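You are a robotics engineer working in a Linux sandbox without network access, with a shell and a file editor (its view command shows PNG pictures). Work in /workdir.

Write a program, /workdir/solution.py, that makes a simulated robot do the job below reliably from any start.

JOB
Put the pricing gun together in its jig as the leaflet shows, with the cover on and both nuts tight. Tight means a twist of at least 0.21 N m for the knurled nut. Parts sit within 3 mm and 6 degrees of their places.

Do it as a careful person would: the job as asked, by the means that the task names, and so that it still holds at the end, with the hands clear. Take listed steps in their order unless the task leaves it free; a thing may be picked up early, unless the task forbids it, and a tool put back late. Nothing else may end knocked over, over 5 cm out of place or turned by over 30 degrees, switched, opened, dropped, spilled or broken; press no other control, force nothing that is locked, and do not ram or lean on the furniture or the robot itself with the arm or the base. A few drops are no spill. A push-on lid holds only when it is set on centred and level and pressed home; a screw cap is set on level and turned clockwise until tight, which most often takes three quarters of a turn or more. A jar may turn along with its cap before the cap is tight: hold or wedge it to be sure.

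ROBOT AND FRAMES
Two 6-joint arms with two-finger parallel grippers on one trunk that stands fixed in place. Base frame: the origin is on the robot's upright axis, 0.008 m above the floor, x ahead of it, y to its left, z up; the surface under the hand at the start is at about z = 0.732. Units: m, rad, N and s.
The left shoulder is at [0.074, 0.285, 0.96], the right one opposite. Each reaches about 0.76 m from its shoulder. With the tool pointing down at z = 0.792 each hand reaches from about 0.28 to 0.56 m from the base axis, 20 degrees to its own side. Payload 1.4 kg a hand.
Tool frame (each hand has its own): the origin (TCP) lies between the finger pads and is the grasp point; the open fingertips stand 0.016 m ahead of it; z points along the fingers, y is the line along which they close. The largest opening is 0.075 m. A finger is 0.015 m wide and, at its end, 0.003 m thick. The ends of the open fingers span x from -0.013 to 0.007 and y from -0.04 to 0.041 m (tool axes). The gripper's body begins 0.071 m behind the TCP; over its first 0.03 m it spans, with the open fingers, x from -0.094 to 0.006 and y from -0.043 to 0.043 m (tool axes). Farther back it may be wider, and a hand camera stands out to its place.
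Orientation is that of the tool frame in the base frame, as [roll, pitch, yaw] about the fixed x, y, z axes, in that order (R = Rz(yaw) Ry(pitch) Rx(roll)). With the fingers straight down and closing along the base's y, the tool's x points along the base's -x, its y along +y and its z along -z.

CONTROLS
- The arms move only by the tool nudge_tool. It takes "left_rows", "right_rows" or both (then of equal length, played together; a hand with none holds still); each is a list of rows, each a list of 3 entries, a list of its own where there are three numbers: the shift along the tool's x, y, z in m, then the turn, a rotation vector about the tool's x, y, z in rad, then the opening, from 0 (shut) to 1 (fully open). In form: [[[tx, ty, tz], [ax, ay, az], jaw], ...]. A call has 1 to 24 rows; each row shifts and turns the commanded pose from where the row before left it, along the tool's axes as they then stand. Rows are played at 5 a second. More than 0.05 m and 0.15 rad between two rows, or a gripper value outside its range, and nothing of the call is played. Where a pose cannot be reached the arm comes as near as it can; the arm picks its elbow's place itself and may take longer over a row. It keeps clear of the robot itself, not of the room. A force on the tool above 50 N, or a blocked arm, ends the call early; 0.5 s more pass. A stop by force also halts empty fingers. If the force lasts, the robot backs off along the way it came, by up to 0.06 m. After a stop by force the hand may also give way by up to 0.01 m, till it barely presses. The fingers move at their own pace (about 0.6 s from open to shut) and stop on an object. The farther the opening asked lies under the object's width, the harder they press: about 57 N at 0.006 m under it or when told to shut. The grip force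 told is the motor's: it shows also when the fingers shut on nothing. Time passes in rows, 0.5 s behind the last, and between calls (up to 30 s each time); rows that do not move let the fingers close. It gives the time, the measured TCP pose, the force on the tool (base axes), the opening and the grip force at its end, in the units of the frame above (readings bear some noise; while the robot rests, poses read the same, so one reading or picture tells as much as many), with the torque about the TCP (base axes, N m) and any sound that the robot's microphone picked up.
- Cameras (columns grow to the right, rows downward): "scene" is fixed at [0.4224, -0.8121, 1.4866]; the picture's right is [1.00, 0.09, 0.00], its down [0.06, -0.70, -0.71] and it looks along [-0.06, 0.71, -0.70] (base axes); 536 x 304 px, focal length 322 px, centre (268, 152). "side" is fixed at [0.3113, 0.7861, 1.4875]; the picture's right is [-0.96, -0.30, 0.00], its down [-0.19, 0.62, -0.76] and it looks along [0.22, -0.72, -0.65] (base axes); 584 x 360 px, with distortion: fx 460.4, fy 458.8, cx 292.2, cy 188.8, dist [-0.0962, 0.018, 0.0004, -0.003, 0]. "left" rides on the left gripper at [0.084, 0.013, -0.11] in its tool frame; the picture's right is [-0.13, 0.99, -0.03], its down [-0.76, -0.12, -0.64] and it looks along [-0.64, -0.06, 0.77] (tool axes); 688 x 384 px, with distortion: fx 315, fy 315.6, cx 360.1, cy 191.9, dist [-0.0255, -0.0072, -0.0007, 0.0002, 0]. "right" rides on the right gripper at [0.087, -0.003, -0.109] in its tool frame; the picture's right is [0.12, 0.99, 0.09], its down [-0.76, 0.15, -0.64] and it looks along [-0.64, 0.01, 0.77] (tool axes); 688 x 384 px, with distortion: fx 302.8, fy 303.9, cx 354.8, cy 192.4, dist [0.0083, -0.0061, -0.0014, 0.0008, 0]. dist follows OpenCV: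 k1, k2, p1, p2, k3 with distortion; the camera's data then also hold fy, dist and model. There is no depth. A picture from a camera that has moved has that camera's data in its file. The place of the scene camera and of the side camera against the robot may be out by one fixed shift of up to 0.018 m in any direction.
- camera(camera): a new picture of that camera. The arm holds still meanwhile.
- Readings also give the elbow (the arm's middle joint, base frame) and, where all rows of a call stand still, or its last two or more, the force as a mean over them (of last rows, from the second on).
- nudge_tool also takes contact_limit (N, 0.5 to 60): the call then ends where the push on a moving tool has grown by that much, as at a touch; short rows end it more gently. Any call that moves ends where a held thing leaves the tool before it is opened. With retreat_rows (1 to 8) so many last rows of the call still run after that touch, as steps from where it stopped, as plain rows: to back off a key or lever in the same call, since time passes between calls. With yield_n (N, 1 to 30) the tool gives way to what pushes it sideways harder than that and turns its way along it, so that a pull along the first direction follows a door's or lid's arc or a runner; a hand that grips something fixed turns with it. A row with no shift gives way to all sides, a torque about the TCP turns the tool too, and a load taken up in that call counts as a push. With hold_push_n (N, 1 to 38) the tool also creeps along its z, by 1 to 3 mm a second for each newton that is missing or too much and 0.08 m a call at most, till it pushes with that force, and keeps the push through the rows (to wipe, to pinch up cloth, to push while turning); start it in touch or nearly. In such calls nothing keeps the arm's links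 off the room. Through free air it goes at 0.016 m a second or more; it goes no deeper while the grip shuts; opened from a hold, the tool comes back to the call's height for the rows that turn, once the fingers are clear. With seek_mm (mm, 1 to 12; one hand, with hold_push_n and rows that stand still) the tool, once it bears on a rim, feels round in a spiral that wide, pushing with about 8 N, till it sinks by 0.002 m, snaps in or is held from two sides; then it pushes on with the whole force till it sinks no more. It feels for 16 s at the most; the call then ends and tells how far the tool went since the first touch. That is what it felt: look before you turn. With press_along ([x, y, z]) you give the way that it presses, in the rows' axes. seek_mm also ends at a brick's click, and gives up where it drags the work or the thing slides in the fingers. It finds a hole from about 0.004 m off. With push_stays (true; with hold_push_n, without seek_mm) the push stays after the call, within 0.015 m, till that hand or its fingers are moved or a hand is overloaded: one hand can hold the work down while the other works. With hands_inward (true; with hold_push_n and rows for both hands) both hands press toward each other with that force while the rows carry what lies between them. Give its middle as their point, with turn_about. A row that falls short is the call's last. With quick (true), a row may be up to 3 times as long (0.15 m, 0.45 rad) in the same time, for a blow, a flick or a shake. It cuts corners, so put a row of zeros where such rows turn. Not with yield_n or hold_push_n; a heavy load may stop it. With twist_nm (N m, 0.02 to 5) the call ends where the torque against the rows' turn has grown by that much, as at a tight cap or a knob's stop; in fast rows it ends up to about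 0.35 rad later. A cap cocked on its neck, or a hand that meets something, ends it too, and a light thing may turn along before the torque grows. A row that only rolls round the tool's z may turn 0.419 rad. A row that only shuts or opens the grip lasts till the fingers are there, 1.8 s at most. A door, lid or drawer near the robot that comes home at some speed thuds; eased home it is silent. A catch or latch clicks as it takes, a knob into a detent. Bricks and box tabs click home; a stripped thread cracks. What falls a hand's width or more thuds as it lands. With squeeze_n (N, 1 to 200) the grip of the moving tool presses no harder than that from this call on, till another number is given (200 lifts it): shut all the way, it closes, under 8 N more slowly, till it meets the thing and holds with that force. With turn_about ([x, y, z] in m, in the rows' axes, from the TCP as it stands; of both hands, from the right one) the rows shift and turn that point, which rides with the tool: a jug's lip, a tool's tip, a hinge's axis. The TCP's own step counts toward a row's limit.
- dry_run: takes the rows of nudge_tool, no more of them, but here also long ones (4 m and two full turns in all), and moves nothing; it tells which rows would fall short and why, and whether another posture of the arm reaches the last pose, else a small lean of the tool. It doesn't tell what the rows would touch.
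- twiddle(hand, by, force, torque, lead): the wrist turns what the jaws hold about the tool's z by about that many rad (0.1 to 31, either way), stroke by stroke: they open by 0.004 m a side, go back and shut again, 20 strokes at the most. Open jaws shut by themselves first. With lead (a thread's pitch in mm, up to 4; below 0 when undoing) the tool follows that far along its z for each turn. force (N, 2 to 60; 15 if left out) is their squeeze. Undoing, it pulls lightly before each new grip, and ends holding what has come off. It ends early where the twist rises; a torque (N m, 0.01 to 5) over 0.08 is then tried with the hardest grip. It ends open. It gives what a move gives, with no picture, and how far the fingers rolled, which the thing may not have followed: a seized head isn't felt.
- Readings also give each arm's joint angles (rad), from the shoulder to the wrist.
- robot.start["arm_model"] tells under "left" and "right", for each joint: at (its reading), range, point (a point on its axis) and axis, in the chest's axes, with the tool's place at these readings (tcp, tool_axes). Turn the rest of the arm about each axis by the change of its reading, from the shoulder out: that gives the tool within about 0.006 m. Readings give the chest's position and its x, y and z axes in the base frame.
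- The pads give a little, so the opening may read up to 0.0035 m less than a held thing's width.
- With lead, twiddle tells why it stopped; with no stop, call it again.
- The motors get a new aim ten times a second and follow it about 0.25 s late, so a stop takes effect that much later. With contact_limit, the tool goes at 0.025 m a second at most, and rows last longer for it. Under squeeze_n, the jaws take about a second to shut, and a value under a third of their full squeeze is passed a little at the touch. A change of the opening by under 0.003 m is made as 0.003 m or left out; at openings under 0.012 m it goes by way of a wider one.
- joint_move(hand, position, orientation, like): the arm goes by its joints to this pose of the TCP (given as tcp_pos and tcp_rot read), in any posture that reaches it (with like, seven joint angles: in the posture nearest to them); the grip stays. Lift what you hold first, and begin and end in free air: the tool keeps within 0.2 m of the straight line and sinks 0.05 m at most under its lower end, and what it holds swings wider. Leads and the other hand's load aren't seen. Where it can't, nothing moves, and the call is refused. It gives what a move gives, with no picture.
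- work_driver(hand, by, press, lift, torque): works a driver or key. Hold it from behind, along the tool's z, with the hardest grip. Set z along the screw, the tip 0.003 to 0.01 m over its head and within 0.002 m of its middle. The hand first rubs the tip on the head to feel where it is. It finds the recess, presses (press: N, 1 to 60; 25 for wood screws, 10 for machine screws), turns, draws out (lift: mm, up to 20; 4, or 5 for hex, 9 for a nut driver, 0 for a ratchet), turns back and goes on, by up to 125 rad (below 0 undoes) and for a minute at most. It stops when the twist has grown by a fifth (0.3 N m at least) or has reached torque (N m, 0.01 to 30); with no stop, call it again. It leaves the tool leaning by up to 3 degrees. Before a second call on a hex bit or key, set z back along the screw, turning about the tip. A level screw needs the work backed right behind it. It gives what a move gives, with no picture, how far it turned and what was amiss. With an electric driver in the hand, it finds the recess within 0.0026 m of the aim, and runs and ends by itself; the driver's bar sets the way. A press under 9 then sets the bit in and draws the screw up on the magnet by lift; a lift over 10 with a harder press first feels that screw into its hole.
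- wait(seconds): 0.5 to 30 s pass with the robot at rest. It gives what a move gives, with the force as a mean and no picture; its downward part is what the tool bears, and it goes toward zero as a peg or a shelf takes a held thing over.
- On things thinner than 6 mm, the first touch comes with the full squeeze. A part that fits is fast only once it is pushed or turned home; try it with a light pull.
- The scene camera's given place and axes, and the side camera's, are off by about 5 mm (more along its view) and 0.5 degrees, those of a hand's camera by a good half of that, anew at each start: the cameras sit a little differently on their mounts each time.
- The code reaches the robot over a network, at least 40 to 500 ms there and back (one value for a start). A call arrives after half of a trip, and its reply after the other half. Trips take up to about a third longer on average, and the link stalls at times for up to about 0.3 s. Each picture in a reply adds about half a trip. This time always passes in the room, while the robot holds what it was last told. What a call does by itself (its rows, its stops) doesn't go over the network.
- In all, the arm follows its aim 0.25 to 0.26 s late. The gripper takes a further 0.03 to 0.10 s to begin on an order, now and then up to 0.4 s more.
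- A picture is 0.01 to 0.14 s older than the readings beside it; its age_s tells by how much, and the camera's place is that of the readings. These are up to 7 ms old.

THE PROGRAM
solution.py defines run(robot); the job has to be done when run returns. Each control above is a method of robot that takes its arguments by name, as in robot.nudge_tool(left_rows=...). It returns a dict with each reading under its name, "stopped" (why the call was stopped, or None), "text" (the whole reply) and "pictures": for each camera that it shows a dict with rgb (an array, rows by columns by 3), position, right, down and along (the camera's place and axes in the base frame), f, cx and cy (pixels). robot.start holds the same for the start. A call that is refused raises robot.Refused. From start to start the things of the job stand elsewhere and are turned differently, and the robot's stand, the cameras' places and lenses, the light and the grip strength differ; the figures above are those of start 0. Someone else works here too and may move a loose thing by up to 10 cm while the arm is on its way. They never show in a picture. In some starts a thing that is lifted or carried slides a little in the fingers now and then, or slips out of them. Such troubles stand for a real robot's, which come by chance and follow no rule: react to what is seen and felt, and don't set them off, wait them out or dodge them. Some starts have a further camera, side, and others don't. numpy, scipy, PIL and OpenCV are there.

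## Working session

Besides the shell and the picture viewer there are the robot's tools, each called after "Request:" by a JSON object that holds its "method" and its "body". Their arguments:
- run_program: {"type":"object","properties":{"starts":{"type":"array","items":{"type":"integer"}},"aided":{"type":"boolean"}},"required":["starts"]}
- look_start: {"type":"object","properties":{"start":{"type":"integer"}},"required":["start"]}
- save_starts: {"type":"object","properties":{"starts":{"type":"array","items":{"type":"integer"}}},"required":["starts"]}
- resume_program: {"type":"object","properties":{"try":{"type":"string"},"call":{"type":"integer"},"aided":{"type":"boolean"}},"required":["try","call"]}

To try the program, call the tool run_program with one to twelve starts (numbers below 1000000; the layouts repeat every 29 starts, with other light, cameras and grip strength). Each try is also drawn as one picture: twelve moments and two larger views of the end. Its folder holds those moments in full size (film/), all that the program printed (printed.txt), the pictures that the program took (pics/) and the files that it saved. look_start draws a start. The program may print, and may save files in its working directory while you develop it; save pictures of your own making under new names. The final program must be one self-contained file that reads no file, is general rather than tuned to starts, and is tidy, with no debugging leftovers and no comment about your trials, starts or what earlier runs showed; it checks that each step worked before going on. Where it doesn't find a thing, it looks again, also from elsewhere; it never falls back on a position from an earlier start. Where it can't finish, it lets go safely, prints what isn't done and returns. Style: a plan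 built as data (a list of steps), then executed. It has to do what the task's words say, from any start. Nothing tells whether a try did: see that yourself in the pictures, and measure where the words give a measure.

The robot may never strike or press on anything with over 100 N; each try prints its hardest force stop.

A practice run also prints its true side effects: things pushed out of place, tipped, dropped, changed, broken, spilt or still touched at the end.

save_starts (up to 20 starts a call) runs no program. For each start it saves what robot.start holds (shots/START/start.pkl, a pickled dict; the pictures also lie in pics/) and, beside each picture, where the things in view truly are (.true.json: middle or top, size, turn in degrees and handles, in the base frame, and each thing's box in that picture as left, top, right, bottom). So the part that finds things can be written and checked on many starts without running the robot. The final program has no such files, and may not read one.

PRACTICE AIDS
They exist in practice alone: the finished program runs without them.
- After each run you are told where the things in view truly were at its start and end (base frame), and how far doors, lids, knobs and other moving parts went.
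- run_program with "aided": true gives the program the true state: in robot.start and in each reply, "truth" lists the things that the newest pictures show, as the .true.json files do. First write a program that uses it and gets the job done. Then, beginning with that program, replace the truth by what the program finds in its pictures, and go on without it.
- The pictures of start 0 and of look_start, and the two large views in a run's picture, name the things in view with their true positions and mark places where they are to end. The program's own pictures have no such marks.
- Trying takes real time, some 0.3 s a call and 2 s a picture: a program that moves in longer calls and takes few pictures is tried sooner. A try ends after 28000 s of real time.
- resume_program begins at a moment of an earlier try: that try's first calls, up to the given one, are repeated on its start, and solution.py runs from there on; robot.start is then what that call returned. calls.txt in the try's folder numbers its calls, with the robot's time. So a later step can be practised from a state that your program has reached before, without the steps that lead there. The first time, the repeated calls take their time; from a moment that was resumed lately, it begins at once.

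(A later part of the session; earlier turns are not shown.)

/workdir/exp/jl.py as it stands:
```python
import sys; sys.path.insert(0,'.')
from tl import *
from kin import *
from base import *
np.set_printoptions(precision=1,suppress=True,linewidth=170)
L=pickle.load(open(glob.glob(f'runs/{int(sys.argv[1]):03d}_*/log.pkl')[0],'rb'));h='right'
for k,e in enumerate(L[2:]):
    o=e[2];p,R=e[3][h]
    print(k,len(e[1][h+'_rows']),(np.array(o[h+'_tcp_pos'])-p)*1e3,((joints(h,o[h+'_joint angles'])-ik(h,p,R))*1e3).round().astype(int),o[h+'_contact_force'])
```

```bash
cd /workdir && python3 exp/jl.py 7
```

```text
0 8 [ 0.2 -2.4  1. ] [-6 -4  4 -1 -2  5] [-8.8, -2.7, -1.0]
1 1 [-0.  -0.8  1.8] [-2 -6  4 -1  0  5] [-2.6, -1.7, -0.1]
2 1 [-0.  -0.8  1.8] [-1 -6  4 -1  0  5] [-2.1, -0.9, 0.4]
3 1 [-0.1 -0.8  1.8] [-1 -6  4 -1  0  5] [-3.3, -1.6, 0.5]
4 1 [-0.1 -0.8  1.8] [-1 -6  4 -1  0  5] [-2.1, -1.7, -0.2]
5 1 [-0.1 -0.8  1.8] [-1 -6  5 -1  0  5] [-3.7, -1.2, 0.5]
6 1 [-0.1 -0.8  1.8] [-1 -6  5 -1  0  5] [-2.3, -1.4, 0.5]
7 1 [-0.1 -0.8  2. ] [-1 -6  4 -1  0  5] [-4.1, -2.2, 0.4]
8 1 [-0.1 -0.8  2.2] [-1 -7  4  0  0  5] [-2.5, -0.2, 0.2]
9 1 [-0.1 -0.8  2.4] [-1 -7  3  1  0  5] [-2.1, -0.7, -0.8]
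10 1 [-0.1 -0.8  2.6] [-1 -7  3  1  0  5] [-2.7, -1.7, -0.5]
11 1 [-0.1 -0.8  2.7] [-1 -7  3  2  0  5] [-0.4, -1.1, -0.7]
12 1 [-0.1 -0.8  3. ] [-1 -8  2  3  0  5] [-2.6, -0.9, 0.0]
13 1 [ 0.1 -1.3  3.5] [-3 -8  1  4  0  4] [-0.8, -0.5, 0.4]
14 1 [ 0.1 -1.3  4. ] [-3 -9  0  6  0  4] [-1.2, 0.0, 0.6]
15 1 [-0.2 -0.6  2.9] [-1 -6 -1  5  0  4] [0.7, 0.3, 1.3]
16 1 [-0.  -0.7  3.5] [-1 -7 -2  7  0  4] [0.6, 0.1, -0.5]
17 1 [ 0.1 -0.6  2.8] [-1 -6 -3  8  0  4] [-0.6, -0.7, 0.4]
18 1 [ 0.5 -0.3  2.6] [-1 -4 -4  5  0  4] [-1.5, -0.7, 0.8]
19 1 [ 0.6 -0.3  3.2] [-1 -5 -5  7  0  4] [-0.2, 0.1, -0.4]
20 1 [ 0.6 -0.3  2.8] [-1 -6 -3  6  0  4] [0.9, 0.1, 0.2]
21 10 [ 0.6 -0.5  3.3] [-1 -5 -5  7  0  4] [0.0, -0.4, 0.3]
22 10 [ 1.  -0.4  3.2] [-1 -5 -6  6  0  4] [0.6, -0.2, -0.1]
23 10 [ 1.  -0.2  2.6] [-1 -2 -6  8  0  4] [-0.1, -0.2, 0.7]
24 10 [ 0.9 -0.3  3.1] [-1 -2 -8 11  0  4] [-1.0, -1.1, 0.1]
25 10 [ 0.9 -0.4  2.7] [ -3   0 -10  10   0   2] [-0.8, -0.5, 1.0]
26 10 [ 1.  -0.2  2.4] [ -1   1 -12  14   0   2] [-1.7, -0.9, 0.6]
27 10 [ 1.5 -0.1  3.2] [ -1   1 -14  14   0   2] [-1.6, -1.1, 0.9]
28 10 [ 2.  -0.3  3. ] [ -3   1 -17  13   0   2] [-0.7, -1.1, 0.6]
29 4 [ 2.  -0.3  4. ] [ -3   0 -19  16   0   2] [-0.5, -0.5, 0.3]
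30 4 [3.1 0.3 5. ] [ -1  -2 -19  14   0   2] [0.1, -0.3, 0.5]
31 4 [3.1 0.3 6. ] [ -1  -3 -21  17   0   2] [0.2, -1.0, 1.0]
32 4 [3.4 0.1 4.1] [ -3   2 -22  15   0   2] [-0.9, -0.2, 1.2]
33 4 [2.2 0.8 3.4] [ -1   1 -17  14   0   2] [1.3, 0.0, 2.5]
34 4 [3.  0.3 4.6] [ -3   0 -19  15   0   2] [-0.4, 1.4, 0.8]
35 4 [2.3 0.9 4.5] [ -1  -2 -17  13   0   4] [1.8, 0.3, 2.4]
36 4 [2.8 0.1 5.5] [ -3  -3 -18  16   0   2] [0.2, -1.2, 1.7]
37 1 [ 3.1 -0.6  5.2] [ -5  -1 -20  15   0   2] [6.8, 2.7, -0.1]
38 1 [2.7 1.1 5.2] [ -1   0 -20  15   0   4] [2.5, 1.1, 1.3]
39 1 [3.2 0.5 4.8] [ -3   1 -22  16   0   2] [-0.2, 1.3, 0.4]
40 1 [3.4 0.4 4.9] [ -3   2 -24  15   0   2] [0.5, -0.7, 0.2]
41 1 [2.6 0.9 4.2] [ -1   2 -19  15   0   4] [-3.0, -1.8, 2.3]
42 1 [2.5 0.6 4.9] [ -1   1 -21  18   0   2] [0.0, -0.6, 0.4]
43 1 [2.9 0.5 5.7] [ -1  -1 -21  17   0   2] [0.8, 0.2, 0.3]
44 1 [3.  1.3 6.2] [ -1  -1 -23  19   0   4] [2.1, 1.2, -0.3]
45 10 [3.2 0.2 5.8] [ -4  -1 -23  19  -1   2] [0.9, 1.1, 1.8]
46 10 [ 3.1 -0.7  4.3] [ -4   1 -19  15  -2   0] [-0.4, -1.8, 0.5]
47 10 [ 3.2 -1.1  4.3] [ -6   1 -18  15  -2  -2] [0.3, -1.0, 0.6]
48 10 [ 3.  -0.9  4.4] [ -5   1 -18  15  -3  -3] [0.2, -0.2, 0.9]
49 10 [2.4 0.3 4.2] [ -3   0 -18  15  -4  -1] [-0.9, -1.5, 0.2]
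50 10 [ 2.6 -0.2  3.9] [ -4   0 -16  13  -5  -1] [-0.7, 0.9, 1.7]
51 10 [2.5 0.2 4.1] [ -4   0 -16  13  -5  -2] [-0.2, -1.3, 0.2]
52 10 [2.4 0.4 4. ] [ -2   0 -16  13  -6  -2] [0.2, -0.9, -0.3]
53 10 [1.7 0.8 2.8] [ -2   2 -16  13  -5   0] [-0.5, -0.8, 0.0]
54 10 [1.7 1.1 3. ] [ -2   4 -18  13  -5   2] [0.5, -0.5, 0.4]
55 10 [1.4 1.8 2.9] [  0   4 -18  13  -4   4] [0.1, -0.9, -0.2]
56 10 [1.8 2.  2.8] [  0   5 -18  13  -3   4] [-0.3, 0.5, 0.5]
57 10 [1.4 2.7 2.8] [  2   5 -18  13  -2   5] [0.6, 0.8, 0.2]
58 10 [1.4 2.6 2.8] [  3   5 -19  13  -2   5] [0.4, 0.4, 0.0]
59 10 [0.9 2.4 2.1] [  3   5 -16  12  -1   5] [0.7, 1.1, -0.1]
60 10 [0.5 3.1 2. ] [  4   5 -16  12   0   7] [-0.8, 0.1, -0.1]
```

```bash
cd /workdir && ls -la . src exp runs && cat src/a_math.py
```

```text
.:
total 56
drwxr-xr-x  9 agent agent 4096 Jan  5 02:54 .
drwxr-xr-x 22 root  root  4096 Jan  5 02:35 ..
drwxr-xr-x  2 agent agent 4096 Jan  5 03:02 exp
-rw-r--r--  1 agent agent  737 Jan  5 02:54 lib.py
drwxr-xr-x  2 agent agent 4096 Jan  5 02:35 pics
drwxr-xr-x  7 agent agent 4096 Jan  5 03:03 runs
drwxr-xr-x 34 agent agent 4096 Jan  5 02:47 shots
-rw-r--r--  1 agent agent 4626 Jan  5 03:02 solution.py
drwxr-xr-x  2 agent agent 4096 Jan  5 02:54 src
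drwxr-xr-x  3 agent agent 4096 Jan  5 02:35 start0
-rw-r--r--  1 agent agent 1456 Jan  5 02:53 tl.py
drwxr-xr-x  2 agent agent 4096 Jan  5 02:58 v

exp:
total 52
drwxr-xr-x 2 agent agent 4096 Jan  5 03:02 .
drwxr-xr-x 9 agent agent 4096 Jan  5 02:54 ..
-rw-r--r-- 1 agent agent 2334 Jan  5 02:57 ba.py
-rw-r--r-- 1 agent agent 3162 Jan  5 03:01 ba_fing.py
-rw-r--r-- 1 agent agent 4004 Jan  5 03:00 ba_parts.py
-rw-r--r-- 1 agent agent 2051 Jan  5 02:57 ba_shell.py
-rw-r--r-- 1 agent agent 1358 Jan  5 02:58 ba_shell2.py
-rw-r--r-- 1 agent agent 2414 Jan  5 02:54 base.py
-rw-r--r-- 1 agent agent  452 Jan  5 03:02 jl.py
-rw-r--r-- 1 agent agent 1551 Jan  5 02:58 kfit.py
-rw-r--r-- 1 agent agent 1509 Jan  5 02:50 kin.py
-rw-r--r-- 1 agent agent 1178 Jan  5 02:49 kin0.py
-rw-r--r-- 1 agent agent  845 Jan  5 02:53 ortho.py

runs:
total 28
drwxr-xr-x 7 agent agent 4096 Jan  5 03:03 .
drwxr-xr-x 9 agent agent 4096 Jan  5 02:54 ..
drwxr-xr-x 3 agent agent 4096 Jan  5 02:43 002_start1
drwxr-xr-x 4 agent agent 4096 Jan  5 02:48 004_start0
drwxr-xr-x 4 agent agent 4096 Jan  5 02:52 005_start0
drwxr-xr-x 4 agent agent 4096 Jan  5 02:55 006_start4
drwxr-xr-x 4 agent agent 4096 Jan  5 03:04 007_start0

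src:
total 32
drwxr-xr-x 2 agent agent  4096 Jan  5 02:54 .
drwxr-xr-x 9 agent agent  4096 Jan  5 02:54 ..
-rw-r--r-- 1 agent agent  1861 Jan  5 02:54 a_math.py
-rw-r--r-- 1 agent agent 17341 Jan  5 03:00 c_vision.py
import cv2
import numpy as np
from scipy import ndimage
from scipy.spatial.transform import Rotation

MM = 1e-3
DEG = np.pi / 180
UP = np.array([0.0, 0.0, 1.0])
HANDS = ("left", "right")


# ---------------------------------------------------------------- poses

def turn(vector):
    return cv2.Rodrigues(np.array(vector, float))[0]


def turn_vector(rotation):
    skew = (rotation - rotation.T)[[2, 0, 1], [1, 2, 0]] / 2
    sine, cosine = np.linalg.norm(skew), (np.trace(rotation) - 1) / 2
    if cosine < -0.99:
        return Rotation.from_matrix(rotation).as_rotvec()
    return skew * (np.arctan2(sine, cosine) / sine if sine > 1e-12 else 1.0)


def pose(position=(0, 0, 0), rotation=None):
    result = np.eye(4)
    result[:3, 3] = position
    if rotation is not None:
        result[:3, :3] = rotation
    return result


def inverse(frame):
    return pose(-frame[:3, :3].T @ frame[:3, 3], frame[:3, :3].T)


def apply(frame, points):
    return np.asarray(points, float) @ frame[:3, :3].T + frame[:3, 3]


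def shifted(frame, shift):
    return pose(frame[:3, 3] + shift, frame[:3, :3])


def stepped(frame, step):
    """The frame after a shift and a turn along its own axes."""
    return frame @ pose(step[:3], turn(step[3:]))


def step_between(start, end):
    relative = inverse(start) @ end
    return np.r_[relative[:3, 3], turn_vector(relative[:3, :3])]


def wrap(angle):
    return (angle + np.pi) % (2 * np.pi) - np.pi


def yaw_of(frame):
    return np.arctan2(frame[1, 0] - frame[0, 1], frame[0, 0] + frame[1, 1])


def lean_of(frame):
    return np.arccos(np.clip(frame[2, 2], -1, 1))


def unit(vectors):
    return vectors / np.maximum(np.linalg.norm(vectors, axis=-1, keepdims=True), 1e-12)


def cross2(a, b):
    return a[..., 0] * b[..., 1] - a[..., 1] * b[..., 0]


def spread(*sigmas):
    return np.diag(np.square(sigmas))
```

```bash
cd /workdir && cat src/c_vision.py
```

```text
# ---------------------------------------------------------------- pictures

class Picture:
    """A camera picture with its lens; points are given in the camera's own frame."""

    def __init__(self, data):
        self.rgb = np.asarray(data["rgb"], np.uint8)
        self.height, self.width = self.rgb.shape[:2]
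        self.focal = np.array([data["f"], data.get("fy", data["f"])], float)
        self.centre = np.array([data["cx"], data["cy"]], float) - 0.5
        self.lens = np.array(data.get("dist", np.zeros(5)), float)
        left, _, right = np.linalg.svd(np.column_stack([data["right"], data["down"], data["along"]]))
        self.frame = pose(data["position"], left @ right)
        self.soft = cv2.GaussianBlur(self.rgb.astype(np.float32), (0, 0), 0.7)
        self.level = cv2.GaussianBlur(self.soft.mean(2), (0, 0), 2.0) + 25
        self.hidden = np.zeros((self.height, self.width), np.uint8)
        self.maps = {}

    def edge_maps(self, blur):
        """For eight directions, how clearly an edge runs at or near each pixel."""
        if blur not in self.maps and blur == 0:
            right, down = (cv2.Sobel(self.soft, cv2.CV_32F, i, 1 - i, scale=1 / 8) for i in (1, 0))
            xx, xy, yy = (np.einsum("ijk,ijk->ij", a, b) for a, b in ((right, right), (right, down), (down, down)))
            slopes = np.sqrt(np.abs([xx * float(c * c) + xy * float(2 * c * s) + yy * float(s * s)
                                     for c, s in ring(0, 0, 1, 16)[:8]])) / self.level
            clear = np.maximum(slopes - np.roll(slopes, 4, 0) - 0.015, 0)
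            self.maps[0] = clear / (clear + 0.07)
        elif blur not in self.maps:
            disc = cv2.getStructuringElement(cv2.MORPH_ELLIPSE, (2 * (blur // 2) + 1,) * 2)
            self.maps[blur] = np.array([cv2.GaussianBlur(cv2.dilate(m, disc), (0, 0), blur * 0.7)
                                        for m in self.edge_maps(0)])
        return self.maps[blur]

    def project(self, points):
        depth = np.maximum(points[..., 2], 1e-3)
        x, y = (np.clip(points[..., i] / depth, -1.7, 1.7) for i in (0, 1))
        k1, k2, p1, p2, k3 = self.lens
        r2 = x * x + y * y
        near = np.minimum(r2, 2.6)
        gain = 1 + near * (k1 + near * (k2 + near * k3))
        bent = np.stack([x * gain + 2 * p1 * x * y + p2 * (r2 + 2 * x * x),
                         y * gain + p1 * (r2 + 2 * y * y) + 2 * p2 * x * y], -1)
        return bent * self.focal + self.centre

    def pixels(self, world_points):
        return self.project(apply(inverse(self.frame), world_points))

    def rays(self, pixels):
        flat = (np.asarray(pixels, float).reshape(-1, 1, 2) - self.centre) / self.focal
        flat = cv2.undistortPoints(flat, np.eye(3), self.lens)[:, 0]
        return np.column_stack([flat, np.ones(len(flat))])

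    def on_level(self, pixels, height):
        """Where the pixels' rays meet a level plane, in the base frame."""
        rays = self.rays(pixels) @ self.frame[:3, :3].T
        return self.frame[:3, 3] + rays * ((height - self.frame[2, 3]) / np.minimum(rays[:, 2:], -0.02))

    def shows(self, pixels, border=3):
        column, row = np.round(pixels[..., 0]).astype(int), np.round(pixels[..., 1]).astype(int)
        inside = (column >= border) & (column < self.width - border) & (row >= border) & (row < self.height - border)
        return inside & (self.hidden[row.clip(0, self.height - 1), column.clip(0, self.width - 1)] == 0)


def sample(image, pixels):
    grid = np.asarray(pixels, np.float32).reshape(len(pixels), -1, 2)
    values = cv2.remap(image, grid[..., 0], grid[..., 1], cv2.INTER_LINEAR, borderMode=cv2.BORDER_REPLICATE)
    return values.reshape(np.shape(pixels)[:-1] + image.shape[2:])


def paint(mask, pixels, hull=False):
    corners = np.round(np.asarray(pixels) * 8).astype(np.int32)
    cv2.fillPoly(mask, [cv2.convexHull(corners) if hull else corners], 1, cv2.LINE_8, 3)


# ---------------------------------------------------------------- shapes

def ring(x, y, radius, count=24):
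    angles = np.arange(count) * 2 * np.pi / count
    return np.column_stack([x + radius * np.cos(angles), y + radius * np.sin(angles)])


def at_height(outline, z):
    return np.column_stack([outline, np.full(len(outline), z)])


def inset(outline, depth):
    """A counter-clockwise outline moved inward."""
    along = unit(np.roll(outline, -1, 0) - outline)
    after = np.column_stack([-along[:, 1], along[:, 0]])
    before = np.roll(after, 1, 0)
    return outline + depth * (before + after) / (1 + np.sum(before * after, 1, keepdims=True))


class Shape:
    """Upright prisms and cylinders, in mm, with the edges that a camera can see on them."""

    def __init__(self, spacing=2.0):
        self.spacing = spacing
        self.points, self.tangents = np.zeros((0, 3)), np.zeros((0, 3))
        self.prisms, self.cylinders = [], []

    def add_edge(self, points, tangents):
        self.points = np.vstack([self.points, points])
        self.tangents = np.vstack([self.tangents, unit(np.broadcast_to(tangents, np.shape(points)))])

    def path(self, corners):
        for start, end in zip(corners[:-1], corners[1:]):
            count = max(1, int(np.linalg.norm(end - start) / self.spacing + 0.37))
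            self.add_edge(start + np.outer((np.arange(count) + 0.5) / count, end - start), end - start)
        return self

    def circle(self, x, y, z, radius):
        around = ring(0, 0, 1, max(12, int(7 * radius / self.spacing)))
        self.add_edge(at_height(around * radius + [x, y], z), at_height(around[:, ::-1] * [-1, 1], 0))
        return self

    def cylinder(self, x, y, radius, low, high):
        self.cylinders.append((x, y, radius, low, high))
        return self.circle(x, y, low, radius).circle(x, y, high, radius)

    def prism(self, outline, low, high, edges=True):
        outline = np.array(outline, float)
        self.prisms.append((outline, low, high))
        for z in (low, high) if edges else ():
            self.path(at_height(np.vstack([outline, outline[:1]]), z))
        return self

    def uprights(self, corners, low, high):
        for x, y in corners:
            self.path(np.array([[x, y, low], [x, y, high]], float))
        return self

    def edges(self, eye):
        """Edge points and their tangents, with the cylinders' flanks as they are seen from the eye."""
        points, tangents = [self.points], [self.tangents]
        for x, y, radius, low, high in self.cylinders:
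            away = np.hypot(eye[0] - x, eye[1] - y)
            count = int((high - low) / min(self.spacing, 2.0) + 0.37)
            heights = low + (np.arange(count) + 0.5) * (high - low) / max(count, 1)
            for side in (-1, 1):
                angle = np.arctan2(eye[1] - y, eye[0] - x) + side * np.arccos(min(radius / away, 1))
                flank = [x + radius * np.cos(angle), y + radius * np.sin(angle)]
                points.append(np.column_stack([np.tile(flank, (count, 1)), heights]))
                tangents.append(np.tile(UP, (count, 1)))
        return np.vstack(points), np.vstack(tangents)

    def blocks(self, points, eye, grow=-0.1):
        """Which of the points this shape hides from the eye."""
        way = eye - points
        rise = np.where(np.abs(way[:, 2]) < 1e-6, 1e-6, way[:, 2])
        blocked = np.zeros(len(points), bool)

        def within(low, high):
            ends = np.sort([(low - grow - points[:, 2]) / rise, (high + grow - points[:, 2]) / rise], 0).clip(0, 1)
            index = np.flatnonzero((ends[1] > ends[0]) & ~blocked)
            start = points[index, :2] + way[index, :2] * ends[0, index, None]
            return index, start, way[index, :2] * (ends[1] - ends[0])[index, None]

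        for x, y, radius, low, high in self.cylinders:
            index, start, run = within(low, high)
            share = (np.sum(([x, y] - start) * run, 1) / (np.sum(run * run, 1) + 1e-12)).clip(0, 1)
            blocked[index] = np.linalg.norm(start + run * share[:, None] - [x, y], axis=1) < radius + grow
        for outline, low, high in self.prisms:
            index, start, run = within(low, high)
            corners = inset(outline, -grow)
            sides = np.roll(corners, -1, 0) - corners
            offset, run = corners - start[:, None], run[:, None] + 1e-9
            slant = cross2(run, sides) + 1e-12
            on_ray, on_side = cross2(offset, sides) / slant, cross2(offset, run) / slant
            ahead = (on_side >= 0) & (on_side < 1) & (on_ray > 0)
            blocked[index] = np.any(ahead & (on_ray < 1), 1) | (ahead.sum(1) % 2 == 1)
        return blocked

    def silhouette(self, picture, seen, size):
        """The pixels that the shape covers; seen is its pose in the camera's frame."""
        mask = np.zeros((picture.height, picture.width), np.uint8)
        for outline, low, high in self.prisms:
            foot, top = (picture.project(apply(seen, at_height(outline, z) * size)) for z in (low, high))
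            paint(mask, top)
            for i in range(len(outline)):
                paint(mask, [foot[i - 1], foot[i], top[i], top[i - 1]])
        for x, y, radius, low, high in self.cylinders:
            rims = np.vstack([at_height(ring(x, y, radius), z) for z in (low, high)])
            paint(mask, picture.project(apply(seen, rims * size)), hull=True)
        return mask


# ---------------------------------------------------------------- fitting shapes to pictures

class Outline:
    """The visible edge points of a shape in a picture; others are (shape, pose in the camera) that may hide it."""

    def __init__(self, picture, shape, seen, size, others=()):
        eye = inverse(seen)[:3, 3] / size
        points, tangents = shape.edges(eye)
        index = np.flatnonzero(~shape.blocks(points, eye))
        self.possible = len(index)
        in_camera = apply(seen, points[index] * size)
        keep = (in_camera[:, 2] > 0.03) & picture.shows(picture.project(in_camera))
        for other, other_seen in others:
            back = inverse(other_seen)
            keep[keep] = ~other.blocks(apply(back, in_camera[keep]) / size, back[:3, 3] / size, grow=1.2)
        self.picture, self.index = picture, index[keep]
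        self.points, self.tangents = points[self.index] * size, tangents[self.index]

    def place(self, seen):
        """Pixels, edge normals, and how far each point moves along its normal with a step of the pose."""
        in_camera = apply(seen, self.points)
        pixels = self.picture.project(in_camera)
        flow = np.stack([self.picture.project(in_camera + 1e-5 * axis) - pixels for axis in seen[:3, :3].T], 1) * 1e5
        normals = unit(np.einsum("nij,ni->nj", flow, self.tangents))[:, ::-1] * [-1, 1]
        by_shift = np.einsum("nij,nj->ni", flow, normals)
        return pixels, normals, np.hstack([by_shift, np.cross(self.points, by_shift)])


def profiles(image, pixels, normals, reach):
    """The image's slope across each edge point, at offsets along the normal."""
    offsets = np.arange(-reach - 1, reach + 1.01, 0.5)
    across = pixels[:, None] + offsets[:, None] * normals[:, None]
    along = (normals[:, ::-1] * [-1, 1])[:, None]
    values = sum(sample(image, across + k * along) for k in (-1.0, 0.0, 1.0)) / 3
    return offsets[1:-1], values[:, 2:] - values[:, :-2]


def nearest_peaks(offsets, slopes, width, enough):
    """For each profile the offset and height of the best peak, near ones preferred."""
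    left, middle, right = slopes[:, :-2], slopes[:, 1:-1], slopes[:, 2:]
    merit = np.tanh(middle / enough) * np.exp(-0.5 * (offsets[1:-1] / width) ** 2)
    merit = np.where((middle >= left) & (middle > right), merit, 0)
    best = (np.arange(len(slopes)), merit.argmax(1))
    between = 0.5 * (left[best] - right[best]) / np.minimum(left[best] - 2 * middle[best] + right[best], -1e-9)
    return offsets[1:-1][best[1]] + 0.5 * between.clip(-1, 1), np.where(merit[best] > 0, middle[best], 0)


def find_edges(picture, pixels, normals, reach):
    offsets, slopes = profiles(picture.soft, pixels, normals, reach)
    contrast = np.linalg.norm(slopes, axis=2) / sample(picture.level, pixels)[:, None]
    misses, heights = nearest_peaks(offsets, contrast, reach * 0.6, 0.15)
    return misses, ((heights - 0.02) / 0.07).clip(0, 1)


def robust_step(jacobian, misses, weights, width, noise, off_prior, stiffness):
    step = np.zeros(6)
    for _ in range(4):
        trust = weights / (1 + ((misses - jacobian @ step) / width) ** 2) ** 2 / noise ** 2
        information = jacobian.T @ (jacobian * trust[:, None])
        step = np.linalg.solve(information + stiffness, jacobian.T @ (trust * misses) - stiffness @ off_prior)
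    return step, information


def fit_silhouette(picture, shape, guess, doubt, size, likeness, others=(), reaches=(24, 14, 8, 5, 3)):
    """Pulls the shape's outer contour onto the border of the region that has its colour."""
    seen, stiffness = guess, np.linalg.inv(doubt)
    for reach in reaches:
        outline = Outline(picture, shape, seen, size, others)
        if len(outline.points) < 8:
            break
        pixels, normals, jacobian = outline.place(seen)
        mask = shape.silhouette(picture, seen, size).astype(np.float32)
        inward = np.round(sample(mask, pixels + 1.8 * normals) - sample(mask, pixels - 1.8 * normals))
        offsets, slopes = profiles(likeness, pixels, normals, reach)
        slopes = slopes * inward[:, None] * picture.shows(pixels[:, None] + offsets[:, None] * normals[:, None])
        misses, heights = nearest_peaks(offsets, slopes, reach * 0.8, 0.3)
        step, _ = robust_step(jacobian, misses, ((heights - 0.04) / 0.1).clip(0, 1), reach * 0.6,
                              max(1.0, reach / 3), step_between(guess, seen), stiffness)
        seen = stepped(seen, step)
    return seen


class Fit:
    """A shape's pose in the camera's frame, refined on all of its edges."""

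    def __init__(self, picture, shape, start, prior, doubt, size, others=(), reaches=(3, 2, 2, 1.5)):
        self.seen, self.information = start, np.zeros((6, 6))
        self.support = self.visible = self.count = 0
        outline = Outline(picture, shape, start, size, others)
        if len(outline.points) < 8:
            return
        stiffness = np.linalg.inv(doubt)
        for reach in reaches:
            pixels, normals, jacobian = outline.place(self.seen)
            misses, weights = find_edges(picture, pixels, normals, reach)
            step, self.information = robust_step(jacobian, misses, weights, reach * 0.6, 0.8,
                                                 step_between(prior, self.seen), stiffness)
            self.seen = stepped(self.seen, step)
        agreeing = np.minimum(2 * weights, 1) * (np.abs(misses - jacobian @ step) < 0.7)
        self.count, self.support = agreeing.sum(), agreeing.mean()
        self.visible = len(agreeing) / outline.possible


def search(picture, shape, guess, doubt, size, others=()):
    """Poses near the guess at which the shape's edges lie on edges of the picture, the best first."""
    outline = Outline(picture, shape, guess, size, others)
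    if len(outline.points) < 8:
        return [guess]
    random = np.random.default_rng(0)
    chosen = random.permutation(len(outline.points))[:220]
    pixels, normals, _ = (values[chosen] for values in outline.place(guess))
    direction = np.round(np.arctan2(normals[:, 1], normals[:, 0]) * 8 / np.pi).astype(int) % 8
    root = np.linalg.cholesky(doubt)
    flow = np.array([(picture.project(apply(stepped(guess, 1e-3 * step), outline.points[chosen])) - pixels).ravel()
                     for step in root.T]) * 1e3
    sway, modes = np.linalg.eigh(flow @ flow.T / len(pixels))
    sway = np.sqrt(np.maximum(sway, 1e-9))
    flow = (modes.T @ flow).astype(np.float32)

    def merits(tries, blur):
        spots = (pixels + 0.5 + (tries.astype(np.float32) @ flow).reshape(len(tries), -1, 2)).astype(np.int32)
        hits = picture.edge_maps(blur)[direction, spots[..., 1].clip(0, picture.height - 1),
                                       spots[..., 0].clip(0, picture.width - 1)]
        return hits.mean(1) - 0.003 * np.sum(tries ** 2, 1)

    tries = random.normal(size=(2500, 6)) * np.where(sway > 2, 1.4, 0.5)
    for blur in (8, 4, 4, 2, 2, 0, 0)[0 if sway[-1] > 10 else 2 if sway[-1] > 4 else 4:]:
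        best = tries[np.argsort(-merits(tries, blur))[:200]]
        leaders = []
        while len(best) and len(leaders) < 10:
            leaders.append(best[0])
            best = best[np.linalg.norm((best - best[0]) * sway, axis=1) > max(blur, 2.0)]
        jitter = np.minimum(0.6, max(blur, 1.2) * 0.6 / sway)
        tries = np.vstack([leaders, np.repeat(leaders, 70, 0) + random.normal(size=(70 * len(leaders), 6)) * jitter])
    return [stepped(guess, root @ modes @ leader) for leader in leaders]


def locate(picture, shape, guess, doubt, size, others=()):
    """The best fit of a shape near a guess, whose error has the covariance doubt."""
    stiffness = np.linalg.inv(doubt)

    def merit(fit):
        step = step_between(guess, fit.seen)
        return fit.support - 0.004 * step @ stiffness @ step

    starts = search(picture, shape, guess, doubt, size, others)[:3]
    return max((Fit(picture, shape, start, guess, doubt, size, others) for start in starts), key=merit)
```

```bash
cd /workdir && cat exp/kin.py exp/base.py tl.py lib.py
```

```text
import numpy as np
from scipy.spatial.transform import Rotation as Rot
BASE={'left':np.array([0.06,0.3,0.96]),'right':np.array([0.06,-0.3,0.96])}
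LINKS=np.array([[0,0,0],[0.02,0,0],[0,0,0.264],[0.245,0,0.06],[0.074,0,0],[0,0,0]])
AXES=np.array([[0,0,1.],[0,1,0],[0,1,0],[0,1,0],[0,0,-1],[1,0,0]])
TOOL_P=np.array([0.1663,0,-0.044]); TOOL_R=np.array([[0,0,1.],[0,1,0],[-1,0,0]])
LIM=np.array([[-2.5,2.5],[-1.53,2.05],[-1.33,1.48],[-1.53,1.53],[-1.53,1.53],[-2.05,2.05]])
def joints(h,reading):
    q=np.array(reading)[[0,1,3,4,5,6]]-[0,0,np.pi/2,0,np.pi/2,0]
    return q*[-1,1,1,1,-1,-1] if h=='left' else q
def fk(h,q,full=False):
    p=BASE[h].copy();R=np.eye(3);P=[];A=[]
    for l,a,x in zip(LINKS,AXES,q):
        p=p+R@l;P.append(p);A.append(R@a);R=R@Rot.from_rotvec(a*x).as_matrix()
    if full: return p+R@TOOL_P,R@TOOL_R,np.array(P),np.array(A)
    return p+R@TOOL_P,R@TOOL_R
def ik(h,p,R):
    F=R@TOOL_R.T; w=p-F@TOOL_P-BASE[h]
    q1=np.arctan2(w[1],w[0]); G=Rot.from_rotvec([0,0,-q1]).as_matrix()@F
    pitch=np.arctan2(-G[2,0],G[0,0]); q6=-np.arcsin(G[1,0]); q7=np.arctan2(-G[1,2],G[1,1])
    r=np.hypot(w[0],w[1])-0.02-0.074*np.cos(pitch); z=w[2]+0.074*np.sin(pitch)
    a,b=0.264,np.hypot(0.245,0.06); d=np.hypot(r,z)
    if d>a+b: return None
    bend=np.arccos((d*d-a*a-b*b)/(2*a*b))
    q2=np.arctan2(r,z)-np.arctan2(b*np.sin(bend),a+b*np.cos(bend))
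    q4=bend-np.arctan2(0.245,0.06)
    q=np.array([q1,q2,q4,pitch-q2-q4,q6,q7])
    return q if np.all((q>LIM[:,0])&(q<LIM[:,1])) else None
import numpy as np, cv2, pickle, time
from scipy.spatial.transform import Rotation as Rot
def rpy(r): return Rot.from_euler('xyz', r).as_matrix()
def rv(v): return Rot.from_rotvec(v).as_matrix()
def logR(R): return Rot.from_matrix(R).as_rotvec()
DOWN=np.diag([-1.,1,-1])
def down(yaw=0,pitch=0): return rv([0,0,yaw])@rv([0,-pitch,0])@DOWN
class B:
    verbose=False
    def __init__(s,robot):
        s.r=robot; s.last=robot.start; s.log=[('start',{},robot.start)]
        s.p={h:np.array(s.last[h+'_tcp_pos']) for h in('left','right')}
        s.R={h:rpy(s.last[h+'_tcp_rot']) for h in('left','right')}
        s.j={'left':1.,'right':1.}
    def call(s,name,**k):
        t=time.time()
        o=getattr(s.r,name)(**k)
        s.log.append((name,k,o,{h:(s.p[h].copy(),s.R[h].copy()) for h in s.p}))
        if 'left_tcp_pos' in o: s.last=o
        if o.get('stopped') or 'reach' in o['text']: print(len(s.log)-1,name,o.get('stopped'),'reach' in o['text'])
        return o
    def rows(s,h,p,R,jaw=None,step=0.04,hold=0):
        p=np.array(p,float); jaw=s.j[h] if jaw is None else jaw
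        w=logR(s.R[h].T@R); d=p-s.p[h]
        n=max(1,int(np.ceil(max(np.linalg.norm(d)/step,np.linalg.norm(w)/0.14))))
        rows=[];Rc=s.R[h]
        for i in range(n):
            rows.append([(Rc.T@d/n).tolist(),(w/n).tolist(),jaw]);Rc=Rc@rv(w/n)
        rows+=[[[0,0,0],[0,0,0],jaw]]*hold
        s.p[h]=p;s.R[h]=R;s.j[h]=jaw
        return rows
    def move(s,h,p,R=None,jaw=None,step=0.04,hold=0,**k):
        rows=s.rows(h,p,s.R[h] if R is None else R,jaw,step,hold)
        for i in range(0,len(rows),24):
            o=s.call('nudge_tool',**{h+'_rows':rows[i:i+24]},**k)
        if s.verbose: s.show(h)
        return o
    def show(s,h):
        o=s.last
        print('   ',h,'cmd',s.p[h].round(4),'err mm',((np.array(o[h+'_tcp_pos'])-s.p[h])*1e3).round(1),'rot deg',np.degrees(logR(rpy(o[h+'_tcp_rot'])@s.R[h].T)).round(1),'F',o[h+'_contact_force'],'T',o[h+'_torque'],'open',o[h+'_opening'],o[h+'_finger_force'],'t',o['time'])
    def cam(s,c): return s.call('camera',camera=c)
    def save(s): pickle.dump(s.log,open('log.pkl','wb'))
    def go(s,h,p,R,**k):
        p=np.array(p,float); w=logR(s.R[h].T@R)
        for t in np.linspace(0.1,1,10):
            q=ik(h,s.p[h]+(p-s.p[h])*t,s.R[h]@rv(w*t))
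            if q is None or q[2]<-1.2: print('SKIP',p); return False
        s.move(h,p,R,**k); return True
import json,glob,pickle,numpy as np,cv2
def truth(s):
    out={}
    for f in glob.glob(f'shots/{s}/pics/*.true.json'):
        for t in json.load(open(f))['things']:
            out[(t['name'],tuple(t.get('centre',t.get('top',[]))))]=t
    return list(out.values())
def start(s): return pickle.load(open(f'shots/{s}/start.pkl','rb'))
def sheet(ims,cols,path,scale=1):
    h=max(i.shape[0] for i in ims);w=max(i.shape[1] for i in ims)
    rows=(len(ims)+cols-1)//cols
    S=np.zeros((rows*h,cols*w,3),np.uint8)
    for k,i in enumerate(ims):
        if i.ndim==2: i=cv2.cvtColor(i,cv2.COLOR_GRAY2BGR)
        S[k//cols*h:k//cols*h+i.shape[0],k%cols*w:k%cols*w+i.shape[1]]=i
    if scale!=1:S=cv2.resize(S,None,fx=scale,fy=scale,interpolation=cv2.INTER_CUBIC if scale>1 else cv2.INTER_AREA)
    cv2.imwrite(path,S)
def pics(run):
    L=pickle.load(open(glob.glob(f'runs/{run:03d}_*/log.pkl')[0],'rb'));out=[];last=None
    for k,e in enumerate(L):
        o=e[2]
        if 'left_tcp_pos' in o: last=o
        if e[0]=='camera':
            c=e[1]['camera'];out.append(dict(o['pictures'][c],cam=c,k=k,read=last,truth=o.get('truth')))
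    return out
def bgr(p): return np.ascontiguousarray(p['rgb'][...,::-1])
def lab(im,t): cv2.putText(im,str(t),(3,16),0,0.6,(0,255,255),1,cv2.LINE_AA); return im
def crop(im,cx,cy,w,h,k):
    M=np.array([[k,0,-(cx-w/2)*k],[0,k,-(cy-h/2)*k]],float)
    return cv2.warpAffine(im,M,(int(w*k),int(h*k)),flags=cv2.INTER_CUBIC)
import glob as _g
for _f in sorted(_g.glob('/workdir/src/*.py')): exec(compile(open(_f).read(),_f,'exec'))
from tl import *
np.set_printoptions(precision=3,suppress=True,linewidth=170)
def draw(pic,items,size,k=2,box=None,im=None):
    if im is None:
        im=np.ascontiguousarray(pic.rgb[...,::-1])
    x0,y0,w,h=box or (0,0,pic.width,pic.height)
    im=cv2.warpAffine(im,np.array([[k,0,-x0*k],[0,k,-y0*k]],float),(int(w*k),int(h*k)),flags=cv2.INTER_CUBIC)
    for n,(sh,seen) in enumerate(items):
        o=Outline(pic,sh,seen,size)
        if len(o.points)==0: continue
        for u in (o.place(seen)[0]-[x0,y0])*k: cv2.circle(im,(int(u[0]*8),int(u[1]*8)),6,[(0,255,255),(0,255,0),(255,0,255)][n%3],-1,cv2.LINE_AA,3)
    return im
```

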